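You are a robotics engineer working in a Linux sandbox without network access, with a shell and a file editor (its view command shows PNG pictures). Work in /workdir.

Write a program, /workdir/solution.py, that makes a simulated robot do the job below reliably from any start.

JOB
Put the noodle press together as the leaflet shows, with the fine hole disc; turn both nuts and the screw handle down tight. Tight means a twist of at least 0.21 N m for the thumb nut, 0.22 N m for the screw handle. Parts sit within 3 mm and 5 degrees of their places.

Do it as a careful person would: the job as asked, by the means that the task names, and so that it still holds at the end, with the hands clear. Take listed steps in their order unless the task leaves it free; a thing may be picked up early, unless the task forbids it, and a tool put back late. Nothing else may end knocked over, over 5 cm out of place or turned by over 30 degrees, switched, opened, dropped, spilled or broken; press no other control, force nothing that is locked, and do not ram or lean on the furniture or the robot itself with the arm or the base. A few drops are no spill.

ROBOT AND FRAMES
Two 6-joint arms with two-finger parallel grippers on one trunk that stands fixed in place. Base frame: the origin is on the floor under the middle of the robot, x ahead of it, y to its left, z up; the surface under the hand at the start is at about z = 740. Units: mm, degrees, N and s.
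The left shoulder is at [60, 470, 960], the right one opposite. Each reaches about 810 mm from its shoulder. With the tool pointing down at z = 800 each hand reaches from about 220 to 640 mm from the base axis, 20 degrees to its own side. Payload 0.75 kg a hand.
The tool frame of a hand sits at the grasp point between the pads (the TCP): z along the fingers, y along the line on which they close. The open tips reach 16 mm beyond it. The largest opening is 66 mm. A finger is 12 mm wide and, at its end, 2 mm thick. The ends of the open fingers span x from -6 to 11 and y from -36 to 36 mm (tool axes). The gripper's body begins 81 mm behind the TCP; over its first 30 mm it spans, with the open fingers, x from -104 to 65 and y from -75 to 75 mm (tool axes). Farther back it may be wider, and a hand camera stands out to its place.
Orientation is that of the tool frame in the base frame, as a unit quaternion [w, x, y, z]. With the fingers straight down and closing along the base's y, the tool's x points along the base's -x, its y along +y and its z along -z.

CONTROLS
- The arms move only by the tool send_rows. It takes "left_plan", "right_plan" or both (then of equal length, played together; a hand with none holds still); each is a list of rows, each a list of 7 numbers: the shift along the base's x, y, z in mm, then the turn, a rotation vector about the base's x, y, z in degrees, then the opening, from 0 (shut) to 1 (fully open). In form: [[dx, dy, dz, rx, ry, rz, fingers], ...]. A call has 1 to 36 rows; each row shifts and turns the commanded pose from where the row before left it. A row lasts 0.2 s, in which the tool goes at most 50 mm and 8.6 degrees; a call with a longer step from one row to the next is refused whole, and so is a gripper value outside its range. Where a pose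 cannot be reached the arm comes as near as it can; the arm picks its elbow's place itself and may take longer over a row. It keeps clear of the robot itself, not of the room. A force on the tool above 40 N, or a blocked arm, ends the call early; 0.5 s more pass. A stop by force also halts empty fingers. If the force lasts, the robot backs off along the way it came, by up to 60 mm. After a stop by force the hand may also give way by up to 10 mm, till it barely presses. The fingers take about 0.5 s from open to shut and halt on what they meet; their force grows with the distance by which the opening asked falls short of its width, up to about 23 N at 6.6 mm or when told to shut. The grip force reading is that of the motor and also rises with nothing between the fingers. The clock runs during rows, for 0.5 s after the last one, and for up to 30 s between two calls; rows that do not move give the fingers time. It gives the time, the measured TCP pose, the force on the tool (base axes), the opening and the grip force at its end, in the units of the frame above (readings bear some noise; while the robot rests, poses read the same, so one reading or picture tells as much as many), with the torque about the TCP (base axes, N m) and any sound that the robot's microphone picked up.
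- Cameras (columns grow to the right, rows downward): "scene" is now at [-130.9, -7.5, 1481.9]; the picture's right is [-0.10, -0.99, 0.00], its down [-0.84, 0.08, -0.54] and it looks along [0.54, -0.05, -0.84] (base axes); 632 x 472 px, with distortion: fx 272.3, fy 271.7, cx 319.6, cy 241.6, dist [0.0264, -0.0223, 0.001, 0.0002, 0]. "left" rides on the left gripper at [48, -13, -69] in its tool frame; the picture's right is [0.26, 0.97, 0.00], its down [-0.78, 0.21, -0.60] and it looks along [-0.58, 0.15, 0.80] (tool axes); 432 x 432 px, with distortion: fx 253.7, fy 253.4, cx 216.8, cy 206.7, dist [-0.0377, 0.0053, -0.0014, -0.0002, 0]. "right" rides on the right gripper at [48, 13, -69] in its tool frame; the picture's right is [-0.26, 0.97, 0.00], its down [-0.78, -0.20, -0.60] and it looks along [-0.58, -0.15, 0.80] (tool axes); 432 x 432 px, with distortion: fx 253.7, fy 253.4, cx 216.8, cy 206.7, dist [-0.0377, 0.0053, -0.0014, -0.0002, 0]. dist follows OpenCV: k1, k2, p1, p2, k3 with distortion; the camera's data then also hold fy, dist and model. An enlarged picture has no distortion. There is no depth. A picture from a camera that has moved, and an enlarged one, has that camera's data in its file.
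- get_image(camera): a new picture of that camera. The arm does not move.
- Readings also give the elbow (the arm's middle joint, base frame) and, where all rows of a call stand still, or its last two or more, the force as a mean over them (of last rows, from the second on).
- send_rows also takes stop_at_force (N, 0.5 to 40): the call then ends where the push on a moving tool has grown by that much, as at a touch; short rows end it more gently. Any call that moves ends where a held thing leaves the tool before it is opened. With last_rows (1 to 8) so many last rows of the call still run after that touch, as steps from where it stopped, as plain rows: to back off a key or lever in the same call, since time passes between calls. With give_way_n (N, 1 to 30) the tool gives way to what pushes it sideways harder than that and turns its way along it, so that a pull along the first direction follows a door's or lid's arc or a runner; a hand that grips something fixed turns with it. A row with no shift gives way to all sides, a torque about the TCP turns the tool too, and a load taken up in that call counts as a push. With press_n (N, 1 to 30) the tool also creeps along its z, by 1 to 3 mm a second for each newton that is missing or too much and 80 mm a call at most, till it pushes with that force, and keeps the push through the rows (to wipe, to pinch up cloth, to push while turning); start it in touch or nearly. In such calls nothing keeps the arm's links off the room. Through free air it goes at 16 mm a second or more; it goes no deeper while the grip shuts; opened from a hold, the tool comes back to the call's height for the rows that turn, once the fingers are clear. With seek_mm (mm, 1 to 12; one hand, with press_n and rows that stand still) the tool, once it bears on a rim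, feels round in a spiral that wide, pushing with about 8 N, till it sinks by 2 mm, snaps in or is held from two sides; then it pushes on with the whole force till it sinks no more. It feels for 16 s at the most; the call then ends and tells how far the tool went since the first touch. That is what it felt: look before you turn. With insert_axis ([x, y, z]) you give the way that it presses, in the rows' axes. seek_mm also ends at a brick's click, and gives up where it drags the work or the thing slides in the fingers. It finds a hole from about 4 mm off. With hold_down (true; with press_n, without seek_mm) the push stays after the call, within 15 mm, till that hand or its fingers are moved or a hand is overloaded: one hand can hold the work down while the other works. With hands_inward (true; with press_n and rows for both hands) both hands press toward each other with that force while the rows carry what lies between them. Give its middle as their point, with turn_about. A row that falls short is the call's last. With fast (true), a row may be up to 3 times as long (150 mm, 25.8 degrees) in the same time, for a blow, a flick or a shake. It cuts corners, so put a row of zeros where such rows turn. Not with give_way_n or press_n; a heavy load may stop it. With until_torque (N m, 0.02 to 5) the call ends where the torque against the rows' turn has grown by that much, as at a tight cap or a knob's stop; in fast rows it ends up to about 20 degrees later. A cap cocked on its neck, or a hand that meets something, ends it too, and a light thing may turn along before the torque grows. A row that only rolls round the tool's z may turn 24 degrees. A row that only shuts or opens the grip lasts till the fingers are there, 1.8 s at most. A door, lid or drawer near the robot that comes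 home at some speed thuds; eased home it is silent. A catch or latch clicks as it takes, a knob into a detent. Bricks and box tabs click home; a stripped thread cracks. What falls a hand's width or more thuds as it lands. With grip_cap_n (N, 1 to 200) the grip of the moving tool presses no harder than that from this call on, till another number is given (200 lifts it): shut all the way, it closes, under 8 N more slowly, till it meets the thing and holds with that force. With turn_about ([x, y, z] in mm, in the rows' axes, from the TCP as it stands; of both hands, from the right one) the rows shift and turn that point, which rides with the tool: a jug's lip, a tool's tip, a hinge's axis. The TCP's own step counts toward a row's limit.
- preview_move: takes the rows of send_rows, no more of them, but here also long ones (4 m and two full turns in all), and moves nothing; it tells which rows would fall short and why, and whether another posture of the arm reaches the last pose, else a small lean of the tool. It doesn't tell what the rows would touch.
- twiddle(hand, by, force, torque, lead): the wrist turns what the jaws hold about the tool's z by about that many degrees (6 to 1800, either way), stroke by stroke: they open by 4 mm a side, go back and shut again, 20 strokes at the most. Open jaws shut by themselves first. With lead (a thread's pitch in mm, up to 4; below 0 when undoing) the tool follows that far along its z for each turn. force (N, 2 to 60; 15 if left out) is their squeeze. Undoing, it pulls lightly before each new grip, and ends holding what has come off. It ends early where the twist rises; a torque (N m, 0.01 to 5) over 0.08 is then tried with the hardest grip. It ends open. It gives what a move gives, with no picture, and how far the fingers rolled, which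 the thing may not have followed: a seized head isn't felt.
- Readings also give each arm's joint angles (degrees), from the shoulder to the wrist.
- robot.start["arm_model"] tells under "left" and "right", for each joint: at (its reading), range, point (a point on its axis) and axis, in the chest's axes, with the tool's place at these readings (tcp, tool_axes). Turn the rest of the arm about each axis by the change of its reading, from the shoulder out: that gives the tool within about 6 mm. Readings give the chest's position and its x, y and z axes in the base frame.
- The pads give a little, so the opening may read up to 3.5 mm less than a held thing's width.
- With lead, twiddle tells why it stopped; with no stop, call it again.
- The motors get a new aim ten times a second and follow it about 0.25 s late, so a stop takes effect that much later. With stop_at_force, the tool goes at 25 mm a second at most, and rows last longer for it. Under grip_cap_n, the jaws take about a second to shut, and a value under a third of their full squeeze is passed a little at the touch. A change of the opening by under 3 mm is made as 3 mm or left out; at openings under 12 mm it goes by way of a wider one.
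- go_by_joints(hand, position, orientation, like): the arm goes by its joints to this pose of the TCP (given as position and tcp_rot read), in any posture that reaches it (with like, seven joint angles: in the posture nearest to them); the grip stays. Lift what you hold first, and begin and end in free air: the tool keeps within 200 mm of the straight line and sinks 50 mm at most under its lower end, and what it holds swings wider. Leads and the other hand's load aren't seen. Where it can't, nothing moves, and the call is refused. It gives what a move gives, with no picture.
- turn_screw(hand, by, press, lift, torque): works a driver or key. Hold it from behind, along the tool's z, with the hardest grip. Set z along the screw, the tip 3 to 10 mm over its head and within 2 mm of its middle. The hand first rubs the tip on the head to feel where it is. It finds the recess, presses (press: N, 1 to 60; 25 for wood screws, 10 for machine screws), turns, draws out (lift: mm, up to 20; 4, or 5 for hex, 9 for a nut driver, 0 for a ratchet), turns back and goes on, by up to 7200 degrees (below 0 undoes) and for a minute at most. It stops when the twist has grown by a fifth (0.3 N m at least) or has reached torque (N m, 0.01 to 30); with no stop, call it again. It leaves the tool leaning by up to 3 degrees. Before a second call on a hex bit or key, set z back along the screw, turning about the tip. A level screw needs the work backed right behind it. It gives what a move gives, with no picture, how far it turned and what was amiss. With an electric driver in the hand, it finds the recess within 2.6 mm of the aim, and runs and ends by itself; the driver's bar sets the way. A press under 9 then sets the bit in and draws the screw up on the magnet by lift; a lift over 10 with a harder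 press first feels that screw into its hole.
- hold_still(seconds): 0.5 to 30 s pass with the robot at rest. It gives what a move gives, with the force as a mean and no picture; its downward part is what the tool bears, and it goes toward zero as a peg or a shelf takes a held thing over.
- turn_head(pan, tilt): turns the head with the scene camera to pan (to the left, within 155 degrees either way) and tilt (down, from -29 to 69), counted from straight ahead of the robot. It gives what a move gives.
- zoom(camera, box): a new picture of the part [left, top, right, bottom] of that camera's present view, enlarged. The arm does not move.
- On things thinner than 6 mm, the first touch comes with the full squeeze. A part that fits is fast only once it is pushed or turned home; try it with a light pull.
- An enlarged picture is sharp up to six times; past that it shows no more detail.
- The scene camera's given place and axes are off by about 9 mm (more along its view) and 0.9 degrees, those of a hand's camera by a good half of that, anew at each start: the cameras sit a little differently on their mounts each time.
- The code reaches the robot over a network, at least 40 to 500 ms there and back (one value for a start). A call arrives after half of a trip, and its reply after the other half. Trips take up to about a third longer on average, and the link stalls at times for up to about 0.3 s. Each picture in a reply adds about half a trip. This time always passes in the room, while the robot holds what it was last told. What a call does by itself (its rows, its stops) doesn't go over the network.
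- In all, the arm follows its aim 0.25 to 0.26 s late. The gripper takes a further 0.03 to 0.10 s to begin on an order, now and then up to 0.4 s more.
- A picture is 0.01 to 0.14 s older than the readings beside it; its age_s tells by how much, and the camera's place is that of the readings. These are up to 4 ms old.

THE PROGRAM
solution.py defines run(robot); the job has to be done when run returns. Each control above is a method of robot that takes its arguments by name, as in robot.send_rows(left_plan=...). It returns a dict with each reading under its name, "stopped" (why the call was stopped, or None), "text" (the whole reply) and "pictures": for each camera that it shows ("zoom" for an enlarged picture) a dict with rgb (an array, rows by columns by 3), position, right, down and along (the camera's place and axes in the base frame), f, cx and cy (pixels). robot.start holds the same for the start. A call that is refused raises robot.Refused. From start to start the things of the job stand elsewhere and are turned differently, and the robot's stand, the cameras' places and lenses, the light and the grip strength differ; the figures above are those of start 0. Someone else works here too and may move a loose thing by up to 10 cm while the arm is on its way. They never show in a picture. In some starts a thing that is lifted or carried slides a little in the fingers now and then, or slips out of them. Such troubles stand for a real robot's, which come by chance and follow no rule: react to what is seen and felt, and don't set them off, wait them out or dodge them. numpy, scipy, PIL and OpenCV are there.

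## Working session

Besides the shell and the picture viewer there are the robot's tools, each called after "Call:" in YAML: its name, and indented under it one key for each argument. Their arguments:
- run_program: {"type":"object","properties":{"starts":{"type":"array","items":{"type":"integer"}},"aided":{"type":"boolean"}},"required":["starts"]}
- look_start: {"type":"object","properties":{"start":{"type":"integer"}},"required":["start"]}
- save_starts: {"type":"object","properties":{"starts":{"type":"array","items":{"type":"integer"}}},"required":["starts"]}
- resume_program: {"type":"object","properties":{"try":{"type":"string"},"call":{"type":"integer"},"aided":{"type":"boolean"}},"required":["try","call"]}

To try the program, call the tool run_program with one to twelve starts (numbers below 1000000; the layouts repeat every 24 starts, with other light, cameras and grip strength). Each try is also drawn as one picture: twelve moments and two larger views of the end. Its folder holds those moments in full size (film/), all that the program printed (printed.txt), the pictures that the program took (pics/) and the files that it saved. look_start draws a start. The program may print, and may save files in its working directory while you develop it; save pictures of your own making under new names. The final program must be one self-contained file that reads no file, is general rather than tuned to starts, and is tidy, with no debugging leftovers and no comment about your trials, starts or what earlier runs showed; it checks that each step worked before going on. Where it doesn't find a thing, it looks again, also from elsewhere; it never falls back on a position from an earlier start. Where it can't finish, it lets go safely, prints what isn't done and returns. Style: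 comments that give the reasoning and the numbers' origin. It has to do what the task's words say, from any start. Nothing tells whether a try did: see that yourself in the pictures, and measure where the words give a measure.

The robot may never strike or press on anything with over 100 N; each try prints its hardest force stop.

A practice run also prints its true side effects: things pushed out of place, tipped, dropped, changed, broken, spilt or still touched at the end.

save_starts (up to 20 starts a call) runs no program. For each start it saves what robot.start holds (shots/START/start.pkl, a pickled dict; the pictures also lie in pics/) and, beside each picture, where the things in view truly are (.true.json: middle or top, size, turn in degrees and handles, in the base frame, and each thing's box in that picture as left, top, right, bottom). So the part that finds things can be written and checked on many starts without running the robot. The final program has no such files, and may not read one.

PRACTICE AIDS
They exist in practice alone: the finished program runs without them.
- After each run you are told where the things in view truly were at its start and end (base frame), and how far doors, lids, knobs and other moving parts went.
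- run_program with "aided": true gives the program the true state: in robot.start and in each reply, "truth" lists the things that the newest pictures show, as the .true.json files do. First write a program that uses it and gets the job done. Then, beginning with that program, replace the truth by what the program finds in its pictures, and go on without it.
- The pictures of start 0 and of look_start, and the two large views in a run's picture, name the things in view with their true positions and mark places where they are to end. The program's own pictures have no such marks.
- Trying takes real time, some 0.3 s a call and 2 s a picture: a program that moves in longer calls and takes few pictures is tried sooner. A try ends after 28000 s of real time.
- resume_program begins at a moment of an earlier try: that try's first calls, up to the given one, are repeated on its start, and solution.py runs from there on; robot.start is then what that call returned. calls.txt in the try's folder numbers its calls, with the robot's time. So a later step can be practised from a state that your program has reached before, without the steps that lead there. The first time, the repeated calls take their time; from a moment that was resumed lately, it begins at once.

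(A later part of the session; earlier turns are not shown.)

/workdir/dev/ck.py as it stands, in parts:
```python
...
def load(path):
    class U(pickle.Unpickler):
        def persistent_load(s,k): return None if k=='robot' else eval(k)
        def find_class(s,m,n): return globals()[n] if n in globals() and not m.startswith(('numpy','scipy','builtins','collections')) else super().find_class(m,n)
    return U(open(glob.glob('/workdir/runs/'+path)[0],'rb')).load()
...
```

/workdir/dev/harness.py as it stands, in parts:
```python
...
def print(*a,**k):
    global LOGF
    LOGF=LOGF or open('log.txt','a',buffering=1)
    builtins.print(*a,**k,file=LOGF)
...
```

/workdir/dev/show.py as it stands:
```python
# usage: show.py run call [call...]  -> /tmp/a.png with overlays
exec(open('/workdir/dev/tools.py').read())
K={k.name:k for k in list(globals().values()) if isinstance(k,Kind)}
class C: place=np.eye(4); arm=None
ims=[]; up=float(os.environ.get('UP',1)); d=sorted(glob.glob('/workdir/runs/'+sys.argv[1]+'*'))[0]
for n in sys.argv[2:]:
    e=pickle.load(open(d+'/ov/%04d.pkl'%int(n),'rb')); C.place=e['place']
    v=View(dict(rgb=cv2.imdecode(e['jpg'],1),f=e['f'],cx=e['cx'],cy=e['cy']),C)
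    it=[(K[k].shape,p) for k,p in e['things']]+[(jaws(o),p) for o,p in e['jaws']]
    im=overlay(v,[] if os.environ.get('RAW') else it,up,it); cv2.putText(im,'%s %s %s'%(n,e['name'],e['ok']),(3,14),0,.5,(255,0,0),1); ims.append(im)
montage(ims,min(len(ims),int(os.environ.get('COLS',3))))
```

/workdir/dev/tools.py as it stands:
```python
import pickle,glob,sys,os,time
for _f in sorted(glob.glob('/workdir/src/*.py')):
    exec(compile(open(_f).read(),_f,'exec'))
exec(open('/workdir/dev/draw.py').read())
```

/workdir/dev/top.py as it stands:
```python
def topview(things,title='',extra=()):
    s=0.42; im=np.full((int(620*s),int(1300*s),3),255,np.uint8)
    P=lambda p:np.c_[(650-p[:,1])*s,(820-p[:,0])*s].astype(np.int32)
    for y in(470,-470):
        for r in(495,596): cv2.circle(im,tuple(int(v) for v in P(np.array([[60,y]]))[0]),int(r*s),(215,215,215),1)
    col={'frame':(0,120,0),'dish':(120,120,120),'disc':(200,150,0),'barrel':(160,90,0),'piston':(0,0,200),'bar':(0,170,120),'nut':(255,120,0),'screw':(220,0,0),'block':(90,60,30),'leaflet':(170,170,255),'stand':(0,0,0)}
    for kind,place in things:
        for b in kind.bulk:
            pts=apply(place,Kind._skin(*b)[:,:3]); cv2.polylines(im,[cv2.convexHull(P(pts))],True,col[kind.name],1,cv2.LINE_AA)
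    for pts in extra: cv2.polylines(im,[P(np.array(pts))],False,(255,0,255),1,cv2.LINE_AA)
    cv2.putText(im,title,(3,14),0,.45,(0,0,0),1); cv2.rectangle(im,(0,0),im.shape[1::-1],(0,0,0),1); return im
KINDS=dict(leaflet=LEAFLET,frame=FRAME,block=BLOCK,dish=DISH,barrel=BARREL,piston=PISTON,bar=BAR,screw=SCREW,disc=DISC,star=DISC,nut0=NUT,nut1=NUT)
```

```bash
cd /workdir; awk '/BRING first nut/{f=1} f{print; n++} n>42{exit}' runs/038_start35/log.txt | cut -c1-200; grep -h "sees disc" runs/038_start8/log.txt | cut -c1-170 | sed -n '8,60p' | grep -v scene | tail -22
```

```text
[465 t=663] BRING first nut
    [467] left sees first nut ok sc 0.65 n 162 sur 0.2 d [-0.3  0.   0.3  0.1  0.7  0. ] err [ 4.5 -0.2  2. ] tilt 0.7/0
    [468] left sees frame   ok sc 0.80 n 201 sur 0.5 d [-0.3 -1.   0.1  0.1  0.1 -0.1] err [4.9 0.8 0. ] tilt 0.2/0
    [470] left sees frame   ok sc 0.77 n 214 sur 0.1 d [-0.  -0.   0.1  0.   0.  -0. ] err [4.9 0.8 0. ] tilt 0.1/0
    settle left in 4: [-0.5 -0.1  0.1  0.1  0.1  0.1]
    [475] left sees frame   ok sc 0.66 n 112 sur 0.3 d [ 0.1 -0.1 -0.6 -0.  -0.   0. ] err [ 4.9  0.8 -0. ] tilt 0.2/0
    [475] left sees first nut ok sc 0.69 n 162 sur 0.1 d [-0.   0.   0.   0.1  0.2 -0. ] err [4.1 0.9 1.8] tilt 0.1/1
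    settle left in 3: [-0.5 -0.1  0.9  0.2 -0.1  0.2]
    [479] left sees frame   ok sc 0.76 n 107 sur 0.6 d [ 0.7 -0.5 -2.4 -0.2  0.1 -0.1] err [ 5.2  0.9 -0.1] tilt 0.1/0
    [479] left sees first nut ok sc 0.69 n 162 sur 0.0 d [ 0. -0. -0. -0.  0.  0.] err [3.9 0.8 3.2] tilt 0.2/1
[479 t=694]   lined [ 0.2 -0.3 -0.4  0.  -0.1  0. ]
    push short [-2.1  1.2 -5. ] [3.7, -1.6, 9.3]
    push short [-1.1  0.9 -3.1] [4.1, -2.5, 12.8]
[481 t=697]   let go first nut [-74.3  -2.  214.1] tilt 0.8 tool [-74.7  -1.5 236. ]
[483 t=700]   inserted
    [486] left sees frame   ok sc 0.71 n 188 sur 1.2 d [-1.1 -0.8 -0.5  0.  -0.1 -0.1] err [ 4.7  0.7 -0.1] tilt 0.2/0
    [486] left sees first nut ok sc 0.57 n 172 sur 4.9 d [-2.4  2.   1.1  9.1 17.1  1.2] err [5.  1.1 1.2] tilt 18.5/21
    settle left in 1: [-0.2 -0.2 -0.  -0.3  0.1  0.6]
[489 t=710]   stroke first nut [ 0.7 11.2 18.7] off [ 1.3  1.3 -0.3 -0.1 -0.2  0.3] open 27.8 32.9
    [493] left sees frame   NO sc 0.38 n 115 sur 3.1 d [-1.7 -2.9  0.7 -0.1  0.   0.1] err [ 4.7  2.7 -0.1] tilt 0.2/0
    [493] left sees first nut NO sc 0.43 n 172 sur 5.3 d [-1.9 -3.6 -1.2  1.3 -0.7  4.1] err [6.  4.1 4.1] tilt 18.5/0
    settle left in 2: [ 0.  -0.5  0.8 -0.2 -0.1  0.4]
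[497 t=728]   stroke first nut [ 0.7 10.1 18.7] off [ 3.7  3.7  1.   0.3 -0.6  0.6] open 28.3 32.6
    [501] left sees frame   NO sc 0.18 n 104 sur 0.6 d [ 0.6  1.5  0.2  0.1 -0.   0. ] err [ 4.7  4.7 -0.1] tilt 0.2/0
    [501] left sees first nut NO sc 0.40 n 170 sur 13.0 d [-1.4 -6.3 -2.5  0.5 -1.   1.3] err [5.  6.1 4. ] tilt 18.5/0
[503 t=740]   stroke first nut [ 0.7  9.  18.7] off [ 3.7  4.  -1.   0.8 -0.7  0.5] open 29.0 32.8
    [507] left sees frame   NO sc 0.40 n 99 sur 11.1 d [-0.3 -7.4 -0.7 -0.5  0.   0.1] err [ 4.7  4.7 -0.1] tilt 0.2/0
    [507] left sees first nut NO sc 0.44 n 171 sur 10.6 d [ -1.   -5.3  -2.3  -0.7   0.7 -15.2] err [5.  6.1 3.9] tilt 18.5/0
    settle left in 9: [ -1.9   0.4 -10.4   0.8   1.1  -0.1]
[518 t=779]   FORGET first nut [403.3 208.5 951.6]
[518 t=779] TROUBLE the fingers missed the first nut on its thread
Trying again, as the fingers missed the first nut on its thread.
    [536] scene sees frame   ok sc 0.80 n 380 sur 22.3 d [ 1.3 -3.2 -1.3 -0.   0.1  2.4] err [ 5.2  3.  -0.1] tilt 0.1/0
    [536] scene sees screw   ok sc 0.72 n 143 sur 0.1 d [ 0.5 -0.  -0.7  0.  -0.   0. ] err [ 5.1  0.9 -0.6] tilt 93.1/93
    [536] scene sees block   ok sc 0.95 n 192 sur 0.4 d [-0.8  0.4  1.5  0.   0.   0. ]
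    [536] scene sees disc    ok sc 0.94 n 62 sur 0.0 d [ 0.1  0.1 -0.1  0.   0.  -0. ] err [4.1 0.6 0.5] tilt 0.2/0
    [536] scene sees second nut ok sc 0.91 n 48 sur 0.0 d [ 0.1 -0.  -0.1 -0.   0.   0. ] err [4.8 0.6 1.8] tilt 0.0/0
    [536] scene sees first nut ok sc 0.63 n 51 sur 0.0 d [ 0.  0. -0.  0. -0. -0.] err [-105.5  231.1 -195.2] tilt 0.0/0
== checkpoint 536 first nut t=786 cpu=99
[536 t=786] PICK first nut left from [295.5 432.1 752. ] tilt 0 w 29.7 back False
    [539] left sees first nut NO sc 0.14 n 172 sur 6.7 d [ 5.5  2.3  0.7  0.  -0.1  0. ] err [-105.5  231.1 -195.2] tilt 0.0/0
    [540] left sees first nut NO sc 0.32 n 133 sur 1.6 d [ 7.2  4.3 -0.4  0.  -0.  10.7] err [-105.5  231.1 -195.2] tilt 0.0/0
    [541] left sees first nut NO sc 0.20 n 129 sur 0.6 d [ 6.3  4.2  0.7  0.6  1.  -0. ] err [-105.5  231.1 -195.2] tilt 0.0/0
    [275] left sees disc    ok sc 0.92 n 163 sur 1.9 d [-0.7  0.7 -2.1  0.1 -0.  -2.3] err [ 0.1 -0.2  0.4] tilt 0.0/0
    [277] left sees disc    ok sc 0.88 n 163 sur 0.7 d [-0.2  0.3 -0.8  0.1 -0.1  1.6] err [-0.1  0.1  0.4] tilt 0.1/0
    [280] left sees disc    ok sc 0.86 n 163 sur 0.1 d [-0.   0.1  0.   0.1 -0.1 -0. ] err [-0.1  0.2  0.4] tilt 0.1/0
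    [305] left sees disc    ok sc 0.91 n 163 sur 1.7 d [-0.3  0.5 -2.2  0.  -0.  -0.3] err [-0.1 -0.6  0.5] tilt 0.0/0
    [307] left sees disc    ok sc 0.86 n 163 sur 0.3 d [-0.1  0.4 -0.3  0.  -0.1  0.1] err [-0.2 -0.3  0.5] tilt 0.0/0
    [312] left sees disc    ok sc 0.87 n 163 sur 0.7 d [ 0.2 -0.3  0.5 -0.  -0.1 -0. ] err [-0.  -0.5  0.5] tilt 0.0/0
    [318] left sees disc    ok sc 0.94 n 138 sur 0.5 d [ 0.4  0.1  0.1 -0.1 -1.3 -0.5] err [-0.4 -0.5 -0.6] tilt 1.3/0
    [339] left sees disc    ok sc 0.90 n 163 sur 0.3 d [ 0.2  0.3 -0.5  0.  -0.  -3.5] err [-0.3 -0.3  0.5] tilt 0.0/0
    [341] left sees disc    ok sc 0.87 n 163 sur 0.3 d [ 0.3 -0.1 -0.6  0.   0.1  1.6] err [-0.1 -0.3  0.5] tilt 0.0/0
    [345] left sees disc    ok sc 0.92 n 163 sur 0.4 d [-0.1 -0.   0.4  0.   0.  -0.3] err [-0.2 -0.4  0.5] tilt 0.0/0
    [351] left sees disc    ok sc 0.81 n 144 sur 2.5 d [ 1.9 -1.1 -0.7  0.7 -2.1 -0.6] err [ 0.5 -0.5 -0.8] tilt 2.0/0
    [355] left sees disc    ok sc 0.78 n 144 sur 11.4 d [ 2.2 -2.8 -0.3  0.6 -0.6  0.3] err [-0.3 -0.6 -1. ] tilt 0.3/2
    [362] left sees disc    ok sc 0.85 n 144 sur 0.5 d [ 0.2 -0.1 -0.1  0.2  0.1  0. ] err [ 0.2 -0.8 -1.8] tilt 0.1/2
    [368] left sees disc    ok sc 0.75 n 115 sur 2.5 d [-0.8 -0.2 -0.8  3.3 -2.8 -0. ] err [-0.9 -0.5 -0.2] tilt 4.2/0
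    [372] left sees disc    ok sc 0.90 n 80 sur 0.4 d [ 0.3 -0.3 -0.6 -2.6  0.3 -0. ] err [-0.6 -0.7 -0.7] tilt 2.5/0
```

```bash
cd /workdir; python3 - <<'E'
import json,glob
f=sorted(glob.glob('shots/0/pics/*scene*.true.json')+glob.glob('shots/0/*scene*.true.json'))
print(f)
for t in json.load(open(f[0])):
    print(t)
E
awk '/PICK bar/{f=1} f{print; n++} n>40{exit}' runs/038_start5/log.txt | cut -c1-200; sed -n '1,2000p' runs/038_start5/readings.txt | awk -F, '{n=substr($1,2)+0; if(n>=338&&n<=349)print}'
```

```text
['shots/0/pics/000_scene.true.json']
time_s
things
[56 t=75] PICK barrel left from [353.5 290.4 740. ] tilt 0 w 50 back False
    [58] left sees barrel  ok sc 0.84 n 315 sur 3.5 d [ 1.3  0.1 -0.  -0.5 -0.8 -6.8] err [-4.8  0.3  0. ] tilt 0.4/0
    [60] left sees barrel  ok sc 0.83 n 309 sur 0.7 d [-0.   0.4 -0.1 -0.2  0.1  2.7] err [-4.7  0.7  0. ] tilt 0.5/0
    settle left in 2: [-0.1 -0.6  0.6 -0.2 -0.  -0.2]
    [63] left sees barrel  ok sc 0.82 n 305 sur 0.3 d [ 0.  -0.1 -0.3 -0.  -0.   0.6] err [-4.9  0.8 -0. ] tilt 0.5/0
    [68] left sees barrel  ok sc 0.83 n 298 sur 0.5 d [-1.  -0.2 -0.6 -0.2  0.2  0. ] err [-4.9  1.3 -0.4] tilt 0.6/0
[68 t=128]   picked 50.5 22.9 in hand [-0.1  0.   0.2  0.2 -0.3  0.2]
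[68 t=128] LAY barrel [331.4 105.  740. ]
    [70] left sees barrel  ok sc 0.83 n 298 sur 0.0 d [ 0.   0.1  0.   0.1 -0.   0. ] err [-3.5  2.5  0. ] tilt 0.6/0
    push short [-0.3  1.1 -3.5] [-0.7, -0.5, 7.3]
[72 t=138]   let go barrel None tilt 0.3 tool None
    [76] left sees barrel  ok sc 0.87 n 309 sur 4.7 d [ 0.8  0.7  0.1 -0.  -0.8 -0.2] err [-3.6  2.1  0. ] tilt 0.1/0
[76 t=142] HAUL left -75.0 4 [-29.1   1.5   0.   -0.   -0.   -3.5] ['barrel']
[76 t=142]  PULL 4 [-27.6   1.2   0.   -0.   -0.   -3.3] cost 2.6
    [79] left sees frame   ok sc 0.85 n 470 sur 4.5 d [-2.9 -2.  -2.1  0.6  0.7 -0.7] err [-3.3  1.6 -0. ] tilt 0.1/0
    settle left in 1: [-0.2 -0.6  1.5 -0.1 -0.1  0.2]
    [81] left sees frame   ok sc 0.88 n 421 sur 0.5 d [ 0.2 -0.6  0.  -0.   0.1 -0. ] err [-3.   1.3 -0. ] tilt 0.1/0
    push short [-8.3 -0.9 -1.2] [19.2, -5.5, -10.5]
    [85] left sees frame   ok sc 0.88 n 345 sur 0.2 d [ 0.6  0.5  0.4 -0.   0.  -0.5] err [-2.9  0.2  0.2] tilt 0.1/0
    push short [-10.8  -3.1  -1. ] [22.0, -1.5, -10.2]
    [87] left sees frame   ok sc 0.89 n 345 sur 0.2 d [ 0.1  1.3  0.4  0.   0.  -0.1] err [-3.4  0.4  0.4] tilt 0.2/0
    [91] left sees frame   ok sc 0.84 n 446 sur 0.4 d [-0.7  0.4 -0.1  0.1  0.2 -0.1] err [-2.8  0.7 -0. ] tilt 0.0/0
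[91 t=168]   pulled [ 2.8  2.2 -0.   0.1 -0.  -1.8]
[91 t=168]   hauled [ 2.6  2.7 -0.   0.1  0.  -1.5]
    TRUTH press frame [478.0, 253.0, 850.0] 0.0 0 [740.0, 960.0]
[91 t=168] ADVANCED dish False [201.9 -14.1   0. ]
    [107] scene sees frame   ok sc 0.76 n 589 sur 1.6 d [ 1.7  2.  -2.3 -0.1 -0.1  0.2] err [-2.8  1.5 -0. ] tilt 0.1/0
    [107] scene sees bar     ok sc 0.95 n 296 sur 0.2 d [ 0.8 -0.3 -1.  -0.   0.   0. ] err [-1.9  0.7  6.1] tilt 0.0/0
    [107] scene sees dish    ok sc 0.76 n 307 sur 2.3 d [-3.3 -2.2  3.7  0.  -0.1 -0.5] err [-5.4  0.1  0.5] tilt 0.1/0
    [107] scene sees screw   ok sc 0.73 n 131 sur 0.1 d [ 0.5 -0.  -0.8 -0.   0.   0.1] err [-1.9  0.9 -0.3] tilt 92.9/93
    [107] scene sees barrel  ok sc 0.82 n 170 sur 2.6 d [-3.5 -2.1  3.3 -0.   0.  -0.1] err [-2.8  1.1  0. ] tilt 0.1/0
    [107] scene sees block   ok sc 0.90 n 181 sur 0.4 d [-0.8  0.3  1.5  0.   0.  -0.1]
    [107] scene sees piston  ok sc 0.63 n 131 sur 0.1 d [ 0.4 -0.1 -0.2 -0.  -0.  -0. ] err [-2.3  1.4 -5.5] tilt 0.1/0
    [107] scene sees disc    ok sc 0.93 n 63 sur 0.0 d [ 0.1  0.1 -0.2  0.  -0.  -0.1] err [-5.  -0.1  0.5] tilt 0.0/0
    [107] scene sees disc    ok sc 0.91 n 63 sur 0.0 d [ 0.1  0.2 -0.3  0.   0.  -0.1] err [-4.3 -0.1  0.5] tilt 0.0/0
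    [107] scene sees first nut ok sc 0.93 n 53 sur 0.0 d [ 0.1 -0.  -0.2  0.   0.   1.1] err [-1.5  1.   1.8] tilt 0.0/0
    [107] scene sees second nut ok sc 0.88 n 54 sur 0.0 d [-0.1  0.1 -0.3 -0.  -0.  -0. ] err [-2.7  0.7  1.8] tilt 0.0/0
== checkpoint 107 dish t=173 cpu=64
  rehearsed None 0 42.1
[107 t=173] PICK dish left from [496.2 454.1 740. ] tilt 44 w 3.5 back False
    [110] left sees dish    ok sc 0.96 n 393 sur 1.4 d [ 0.2  2.5 -0.3  0.2 -0.2  0. ] err [-5.2  1.   0.5] tilt 0.1/0
[338, 500.3, "right", 13, [564.1, -78.9, 789.0], [38.3, 51.2, 0.0, 66.9, -2.8, 31.0, 3.2], [-3.2, -1.8, 1.8], [0.06, -0.19, -0.01], 41.9, 0.0, null]
[339, 503.4, "right", 12, [564.9, -78.7, 788.2], [38.3, 51.4, 0.0, 66.5, -3.0, 31.4, 3.7], [2.0, 0.7, 1.9], [-0.09, 0.21, -0.06], 41.9, 0.0, null]
[341, 505.4, "right", 5, [566.3, -78.5, 773.4], [38.1, 53.2, 0.0, 66.1, -2.6, 29.8, 3.2], [-6.4, -4.4, 3.3], [-0.09, 0.18, -0.07], 41.9, 0.1, null]
[342, 506.6, "right", 2, [566.6, -78.1, 773.4], [38.1, 53.3, 0.0, 65.9, -2.6, 29.9, 3.2], [-10.5, -8.0, 2.3], [0.2, -0.12, 0.01], 25.7, 23.2, null]
[343, 508.1, "right", 4, [566.7, -77.8, 773.3], [38.1, 53.4, 0.0, 65.7, -2.6, 30.0, 3.2], [-11.4, -8.2, 4.5], [0.06, -0.02, 0.03], 25.7, 22.6, null]
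[344, 510.1, "right", 7, [561.4, -82.7, 773.8], [38.1, 53.0, 0.0, 65.6, -2.6, 33.1, 3.2], [3.9, 3.2, -13.3], [0.16, -0.15, -0.01], 25.7, 23.2, null]
[345, 512.0, "right", 6, [562.0, -81.3, 774.9], [38.1, 52.9, 0.0, 65.7, -2.1, 32.6, 2.8], [19.6, 15.8, -18.7], [-0.17, 0.11, -0.01], 25.7, 23.2, null]
[346, 513.4, "right", 6, [561.9, -81.8, 774.9], [38.1, 52.9, 0.0, 65.7, -2.4, 32.8, 2.8], [2.4, 2.3, -2.9], [-0.07, 0.13, 0.01], 25.7, 22.7, "stopped in row 4 (right hand): the arm was blocked; the commanded pose is now the measured one"]
[347, 515.4, "right", 30, [556.3, -122.8, 773.9], [35.4, 50.4, 0.0, 68.8, -1.9, 38.9, 2.7], [-5.9, -4.0, -0.4], [-0.16, 0.11, 0.0], 25.7, 22.9, "stopped in row 7 (right hand): the arm was blocked; the commanded pose is now the measured one"]
[348, 522.8, "right", 33, [432.3, -240.4, 813.8], [21.8, 41.4, 0.0, 80.7, 22.6, 79.8, -136.1], [1.9, 1.5, -2.0], [-0.12, 0.18, 0.08], 25.7, 23.3, null]
```

```bash
cd /workdir; grep -n "sees bar\|sees second nut" runs/034_start5/log.txt | grep "/18[0-9]\|/17[0-9]" | head -12 | cut -c1-190; echo; grep -n "sees second nut" runs/038_start5/log.txt | grep "/18[0-9]\|/17[0-9]" | head -30 | cut -c1-190; python3 -c "
import json
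for t in json.load(open('shots/0/pics/000_scene.true.json'))['things']: print(t)"
```

```text
313:    [417] left sees bar     NO sc 0.32 n 217 sur 3.3 d [ -1.3   2.1  -2.7  -2.    1.4 -13.7] err [ 21.1 -88.  194. ] tilt 0.1/170
315:    [423] left sees bar     ok sc 0.60 n 111 sur 0.0 d [ 1.5  0.4 -0.1 -0.  -0.   0.5] err [1.7 7.8 4.1] tilt 0.0/170
317:    [426] left sees bar     ok sc 0.68 n 367 sur 9.3 d [ 7.3 -3.   5.   0.3 -2.8 -2.9] err [3.2 5.8 4.2] tilt 0.4/170
318:    [428] left sees bar     ok sc 0.75 n 351 sur 8.9 d [-3.2 -1.1  3.1  0.7 -2.5 -0.6] err [-0.9  4.7  4.2] tilt 1.0/170
320:    [434] left sees bar     ok sc 0.68 n 377 sur 9.1 d [ 1.5  0.1  1.5  0.8 -0.6  0. ] err [-0.7  4.   4.2] tilt 1.3/170
322:    [436] left sees bar     ok sc 0.69 n 375 sur 2.4 d [ 0.5  0.1  0.1  0.2 -0.3 -0. ] err [-0.5  3.9  4.2] tilt 1.4/170
323:    [441] left sees bar     ok sc 0.76 n 367 sur 9.6 d [-3.9 -1.2  1.8  0.2 -0.8  0. ] err [-5.4  2.1  8.1] tilt 1.9/176
326:    [443] left sees bar     ok sc 0.77 n 366 sur 0.3 d [-0.4 -0.4  0.2 -0.3 -0.  -0. ] err [-3.8  1.5 10.8] tilt 1.1/178
331:    [450] left sees bar     ok sc 0.76 n 367 sur 0.1 d [-0.1 -0.   0.  -0.1  0.   0. ] err [-2.4  2.3 12.1] tilt 0.4/180
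334:    [452] left sees bar     ok sc 0.76 n 367 sur 0.0 d [-0. -0.  0. -0. -0. -0.] err [-2.9  1.8 13. ] tilt 0.6/180
337:    [456] left sees bar     ok sc 0.76 n 367 sur 0.0 d [-0.  -0.  -0.  -0.1  0.   0. ] err [-3.3  1.7 12.6] tilt 0.5/180
340:    [459] left sees bar     ok sc 0.76 n 367 sur 0.0 d [-0. -0.  0. -0.  0. -0.] err [-3.1  2.2 12.8] tilt 0.3/180

636:    [874] scene sees second nut ok sc 0.64 n 53 sur 0.0 d [ 0.   0.  -0.1 -0.  -0.  -0. ] err [-265.7  113.2   13.8] tilt 0.0/180
639:    [877] left sees second nut NO sc 0.18 n 172 sur 9.5 d [ 5.8  4.1  1.1  0.1 -0.1 -0.5] err [-265.7  113.2   13.8] tilt 0.0/180
640:    [878] left sees second nut NO sc 0.24 n 132 sur 0.6 d [ 6.1  4.8 -0.1 -0.  -0.   2.8] err [-265.7  113.2   13.8] tilt 0.0/180
641:    [879] left sees second nut NO sc 0.31 n 125 sur 1.2 d [ 5.4  6.2 -2.1  0.6 -0.5  7.4] err [-265.7  113.2   13.8] tilt 0.0/180
651:    [898] left sees second nut ok sc 0.86 n 22 sur 0.0 d [ 0.2  0.1 -0.1  0.   0.   0. ] err [-10.6   1.6   1.8] tilt 0.0/180
653:    [901] left sees second nut ok sc 0.46 n 172 sur 2.0 d [ 5.  -0.7 -0.6  0.   0.   7.9] err [-5.9  0.9  1.8] tilt 0.0/180
654:    [903] left sees second nut ok sc 0.52 n 170 sur 6.6 d [ 1.1  1.  -3.9  0.   0.  -6.1] err [-4.9  1.6  1.7] tilt 0.0/180
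656:    [907] left sees second nut ok sc 0.51 n 172 sur 2.4 d [ 0.  -0.1 -1.2  0.   0.  -0.6] err [-4.9  1.5  1.7] tilt 0.0/180
657:    [912] left sees second nut ok sc 0.57 n 139 sur 0.9 d [-0.6  0.7 -1.  -0.2  0.7  0. ] err [-3.8  1.9  0.7] tilt 0.8/180
660:    [916] left sees second nut ok sc 0.52 n 141 sur 0.2 d [ 0.3 -0.  -0.2 -0.1 -0.6  0. ] err [-3.   1.7 -2.4] tilt 0.8/179
665:    [922] left sees second nut ok sc 0.50 n 142 sur 0.2 d [ 0.1 -0.   0.1 -0.2 -0.4  0. ] err [-2.8  1.2 -1.6] tilt 0.8/180
673:    [929] left sees second nut ok sc 0.49 n 142 sur 0.1 d [ 0.1 -0.   0.1 -0.1 -0.2  0. ] err [-2.6  1.7 -1.6] tilt 0.4/180
681:    [937] left sees second nut NO sc 0.38 n 172 sur 10.0 d [ 1.8 -2.7 -5.7 -2.7  2.  -0.1] err [-3.9  2.5 10.7] tilt 0.5/180
{'name': 'press frame', 'centre': [466.0, -44.0, 850.0], 'size': [190.0, 130.0, 220.0], 'yaw': -123.0, 'tilt': 0, 'foot_top_z': [740.0, 960.0], 'box': [280, 170, 346, 237]}
{'name': 'catch dish', 'centre': [427.0, 390.0, 748.0], 'size': [99.0, 102.0, 17.0], 'yaw': -143.0, 'tilt': 0, 'foot_top_z': [740.0, 757.0], 'box': [163, 218, 197, 244]}
{'name': 'fine hole disc', 'centre': [300.0, 240.0, 753.0], 'size': [51.0, 51.0, 3.0], 'yaw': -90.0, 'tilt': 0, 'foot_top_z': [752.0, 755.0], 'box': [216, 254, 233, 269]}
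{'name': 'press barrel', 'centre': [298.0, 62.0, 770.0], 'size': [50.0, 50.0, 60.0], 'yaw': 52.0, 'tilt': 0, 'foot_top_z': [740.0, 800.0], 'box': [273, 242, 293, 266]}
{'name': 'press piston', 'centre': [324.0, -210.0, 777.0], 'size': [42.0, 42.0, 75.0], 'yaw': 111.0, 'tilt': 0, 'foot_top_z': [740.0, 815.0], 'box': [362, 229, 376, 250]}
{'name': 'cross bar', 'centre': [456.0, -425.0, 751.0], 'size': [184.0, 30.0, 22.0], 'yaw': -172.0, 'tilt': 0, 'foot_top_z': [740.0, 762.0], 'box': [407, 186, 440, 228]}
{'name': 'thumb nut', 'centre': [421.0, -228.0, 748.0], 'size': [30.0, 29.0, 16.0], 'yaw': 3.0, 'tilt': 0, 'foot_top_z': [740.0, 756.0], 'box': [365, 214, 374, 223]}
{'name': 'thumb nut', 'centre': [317.0, -88.0, 748.0], 'size': [30.0, 29.0, 16.0], 'yaw': -164.0, 'tilt': 0, 'foot_top_z': [740.0, 756.0], 'box': [327, 243, 337, 253]}
{'name': 'screw handle', 'centre': [289.0, -315.0, 752.0], 'size': [62.0, 22.0, 99.0], 'yaw': 161.0, 'tilt': 93, 'foot_top_z': [738.0, 765.0], 'box': [388, 238, 422, 256]}
{'name': 'star disc', 'centre': [300.0, 140.0, 753.0], 'size': [49.0, 49.0, 3.0], 'yaw': -90.0, 'tilt': 0, 'foot_top_z': [752.0, 755.0], 'box': [249, 252, 266, 266]}
```

```bash
cd /workdir; python3 dev/show.py 034_start5 423 426 428 436 441 450 && cp /tmp/a.png /tmp/b.png && python3 dev/show.py 038_start5 877 898 901 903 907 916 && python3 -c "
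import cv2,numpy as np
a,b=cv2.imread('/tmp/b.png'),cv2.imread('/tmp/a.png'); cv2.imwrite('/tmp/a.png',cv2.resize(np.vstack([a,b]),None,fx=.85,fy=.85))" && echo OK
```

```text
OK
```

View /tmp/a.png

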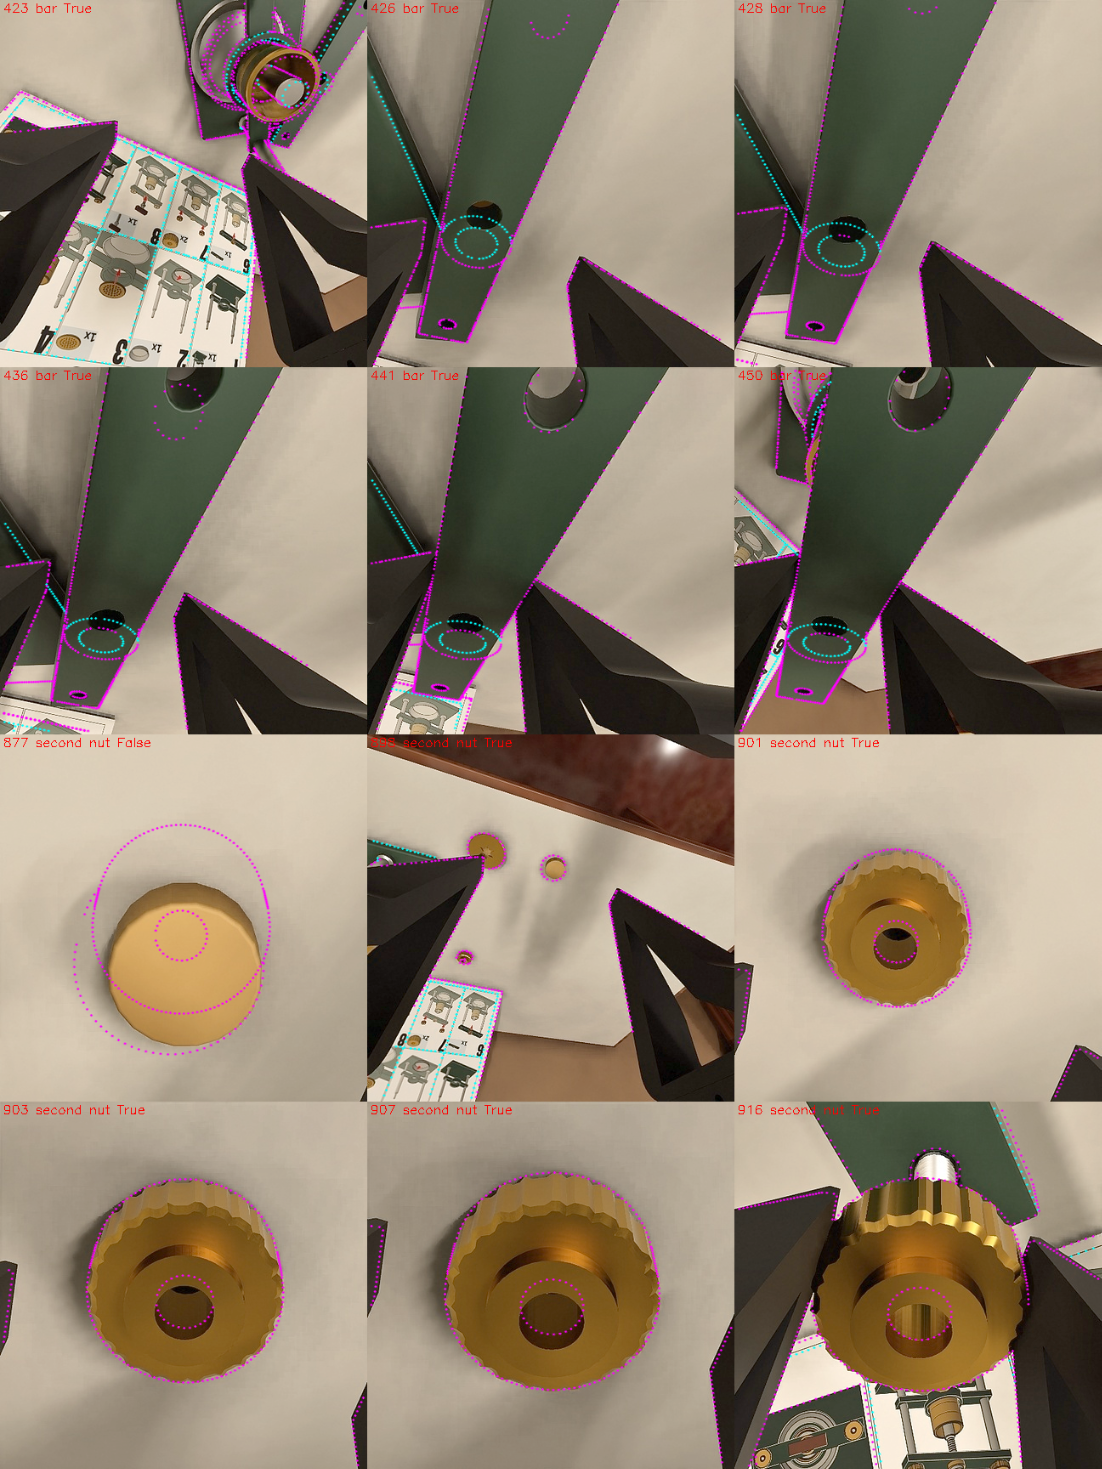

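```bash
cd /workdir; cp -r src /tmp/src_ctx8; cat dev/sub.py; cat dev/ck.py; cat dev/tools.py | head -60; cat dev/plantest.py; python3 -c "
import pickle
s=pickle.load(open('shots/0/start.pkl','rb')); print(s['arm_model']['right']['range'])"
```

```text
def sub(p,*pairs):
    p='/workdir/'+p; s=open(p).read()
    for a,b in zip(pairs[::2],pairs[1::2]):
        assert a in s,(p,a); s=s.replace(a,b)
    open(p,'w').write(s)
def between(p,a,b,new):
    p='/workdir/'+p; s=open(p).read(); i=s.index(a); j=s.index(b,i) if b else len(s); open(p,'w').write(s[:i]+new+s[j:])
# offline helpers: load a checkpoint and a saved panorama
exec(open('/workdir/dev/tools.py').read())
np.set_printoptions(precision=1,suppress=True,linewidth=200)
def load(path):
    class U(pickle.Unpickler):
        def persistent_load(s,k): return None if k=='robot' else eval(k)
        def find_class(s,m,n): return globals()[n] if n in globals() and not m.startswith(('numpy','scipy','builtins','collections')) else super().find_class(m,n)
    return U(open(glob.glob('/workdir/runs/'+path)[0],'rb')).load()
def pano(job,path,times=4.5):
    cam=job.rig.head; rgb=cv2.imread(glob.glob('/workdir/runs/'+path)[0])[...,::-1]
    pixel=cam.sees(np.r_[grid(*ZONE.T, (TABLE, TABLE + 100)), [[850, 0, TABLE + 290]]])[0]; low=pixel.min(0).clip(0,cam.size)
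    c=((cam.whole.cx, cam.whole.cy) - low) * times
    return View(dict(rgb=rgb,f=cam.whole.f*times,cx=c[0],cy=c[1]),cam)
import pickle,glob,sys,os,time
for _f in sorted(glob.glob('/workdir/src/*.py')):
    exec(compile(open(_f).read(),_f,'exec'))
exec(open('/workdir/dev/draw.py').read())
# offline: run the planning logic on layouts, teleporting things
exec(open('/workdir/dev/tools.py').read()); exec(open('/workdir/dev/top.py').read())
exec(open('/workdir/dev/offl.py').read().split("def pano")[0].split('\n',2)[2])
LAY=pickle.load(open('/workdir/dev/lay.pkl','rb')); FK=Fake(24)
def setup(l):
    job=Job(FK); rig=job.rig
    for a in rig.arms: a.q=a.goal=PARK; a.correct(0)
    N=dict(leaflet=job.leaflet,frame=job.frame,block=job.block,dish=job.dish,barrel=job.barrel,piston=job.piston,bar=job.bar,screw=job.screw,disc=job.discs[0],star=job.discs[1],nut0=job.nuts[0],nut1=job.nuts[1])
    for k,t in N.items(): t.put(None,l[k],flat(1)); rig.things.append(t)
    for d in job.discs:
        s=Thing(rig.belief,STAND); s.put(None,STAND.lying(*d.place[:2,3]),flat(1)); rig.things.append(s)
    return job
def randlay(seed):
    r=np.random.default_rng(seed); l0=LAY[r.integers(12)]; l={k:l0[k] for k in('leaflet','block','disc','star')}
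    c=l0['leaflet'][1,3]; cy=l0['star'][1,3]-190; near=l0['star'][0,3]-25
    def fit(k,kind,xs,ys,room):
        for _ in range(2000):
            p=kind.lying(r.uniform(*xs),cy+r.uniform(*ys),r.uniform(0,360)); b=moved_balls(p,kind.balls)
            m=apply(p,kind.shape.middle)
            if b[:,0].min()>near-(15 if k!='screw' else 50) and abs(m[1])<545 and min(norm(m[:2]-(60,y)) for y in(470,-470))<720 and (inv(l['leaflet'])@[*m,1])[2]>40 and Obstacles([(KINDS[n],q) for n,q in l.items()]).room(b,False)>room: l[k]=p; return
        raise Exception(k)
    fit('frame',FRAME,(365,520),(-50,70),15); fit('dish',DISH,(420,620),(280,440),15); fit('bar',BAR,(390,630),(-420,-190),10); fit('screw',SCREW,(280,590),(-350,-40),10)
    fit('barrel',BARREL,(295,660),(-100,300),12); fit('piston',PISTON,(295,630),(-430,-50),12); fit('nut0',NUT,(305,650),(-350,50),10); fit('nut1',NUT,(305,650),(-350,50),10)
    return l
class Done(Exception): pass
def simulate(n):
    job=setup(LAY[n] if n<12 else randlay(n)); rig=job.rig; F=job.frame; t0=time.time(); out=[]; bad=[]
    rig.near=job.discs[1].place[0,3]-70; G=globals()
    def shift(m): out.append('%s>%d,%d %s%.0f'%(m.thing.name,*m.seat.place[:2,3],m.arm.hand[0],m.cost)); m.thing.put(None,m.seat.place,flat(1))
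    def carry(m,w):
        out.append('%s %s%.0f%s'%(m.thing.name,m.arm.hand[0],m.cost,'/t%.0f'%tilt_of(m.grip.hold@pose(turn=(180,0,0))) if m.thing.kind is DISH else '')); m.thing.put(m.seat.parent,m.seat.place,flat(1))
    def drag(rig,F,h): out.append('HAUL %s %d turn %.0f c%.0f'%(h.arm.hand,len(h.path)*10-10,wrap(yaw_of(h.path[-1])-yaw_of(h.path[0])),h.cost)); F.local=h.path[-1]
    def centre(rig,arm,dish,*a):
        o=list(Planner(rig,dish).options(rig.arms)); out.append('(re %s)'%('%.0f'%min(o,key=rating)[0] if o else 'NONE'))
        if not o: bad.append('no repinch%d'%len(job.done))
        if sum(rig.vantage(arm,dish.outline,230,r,but=dish) is not None for r in ((-30, 0, 30), (-150, -120, 120, 150), (-90, -60, 60, 90)))<2: bad.append('few views')
    _r=job.rehearse
    def reh(h=None):
        t=time.time(); r=_r(h)
        if os.environ.get('V'): print('   reh',h and (h.arm.hand,len(h.path),round(h.cost,1),h.path[-1][:2,3].round(),round(yaw_of(h.path[-1])),[t.name for t in h.in_way]),r[0],round(r[1],1),'%.0fs'%(time.time()-t),flush=True)
        return r
    job.rehearse=reh
    job.shift,job.carry,G['drag'],G['centre'],G['screw_home']=shift,carry,drag,centre,lambda *a:None
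    for k in range(40):
        if not job.pending(): break
        thing,seat,w=job.pending()[0]
        try:
            if job.advance(thing,seat,w):
                job.done.append(thing)
                if thing is job.screw: job.doubt_dish()
        except Trouble as t:
            bad.append(str(t)); cv2.imwrite('/tmp/f_%d.png'%n,topview(rig.layout(),'%d %s'%(n,bad),[[(rig.near,-650),(rig.near,650)],ring_of(60,0,5)[:,:2]+thing.middle[:2]])[...,::-1])
            if 'frame' in str(t): break
            thing.put(seat.parent,seat.place,flat(1))
    else: bad.append('LOOP')
    if bad or not os.environ.get('Q'): print(n,'%.0fs'%(time.time()-t0),bad,'; '.join(out),flush=True)
if __name__=='__main__':
  for n in map(int,sys.argv[1:]): simulate(n)
[[-175.0, 175.0], [-104.0, 70.0], [0.0, 0.0], [2.0, 178.0], [-175.0, 175.0], [-105.0, 126.0], [-175.0, 175.0]]
```

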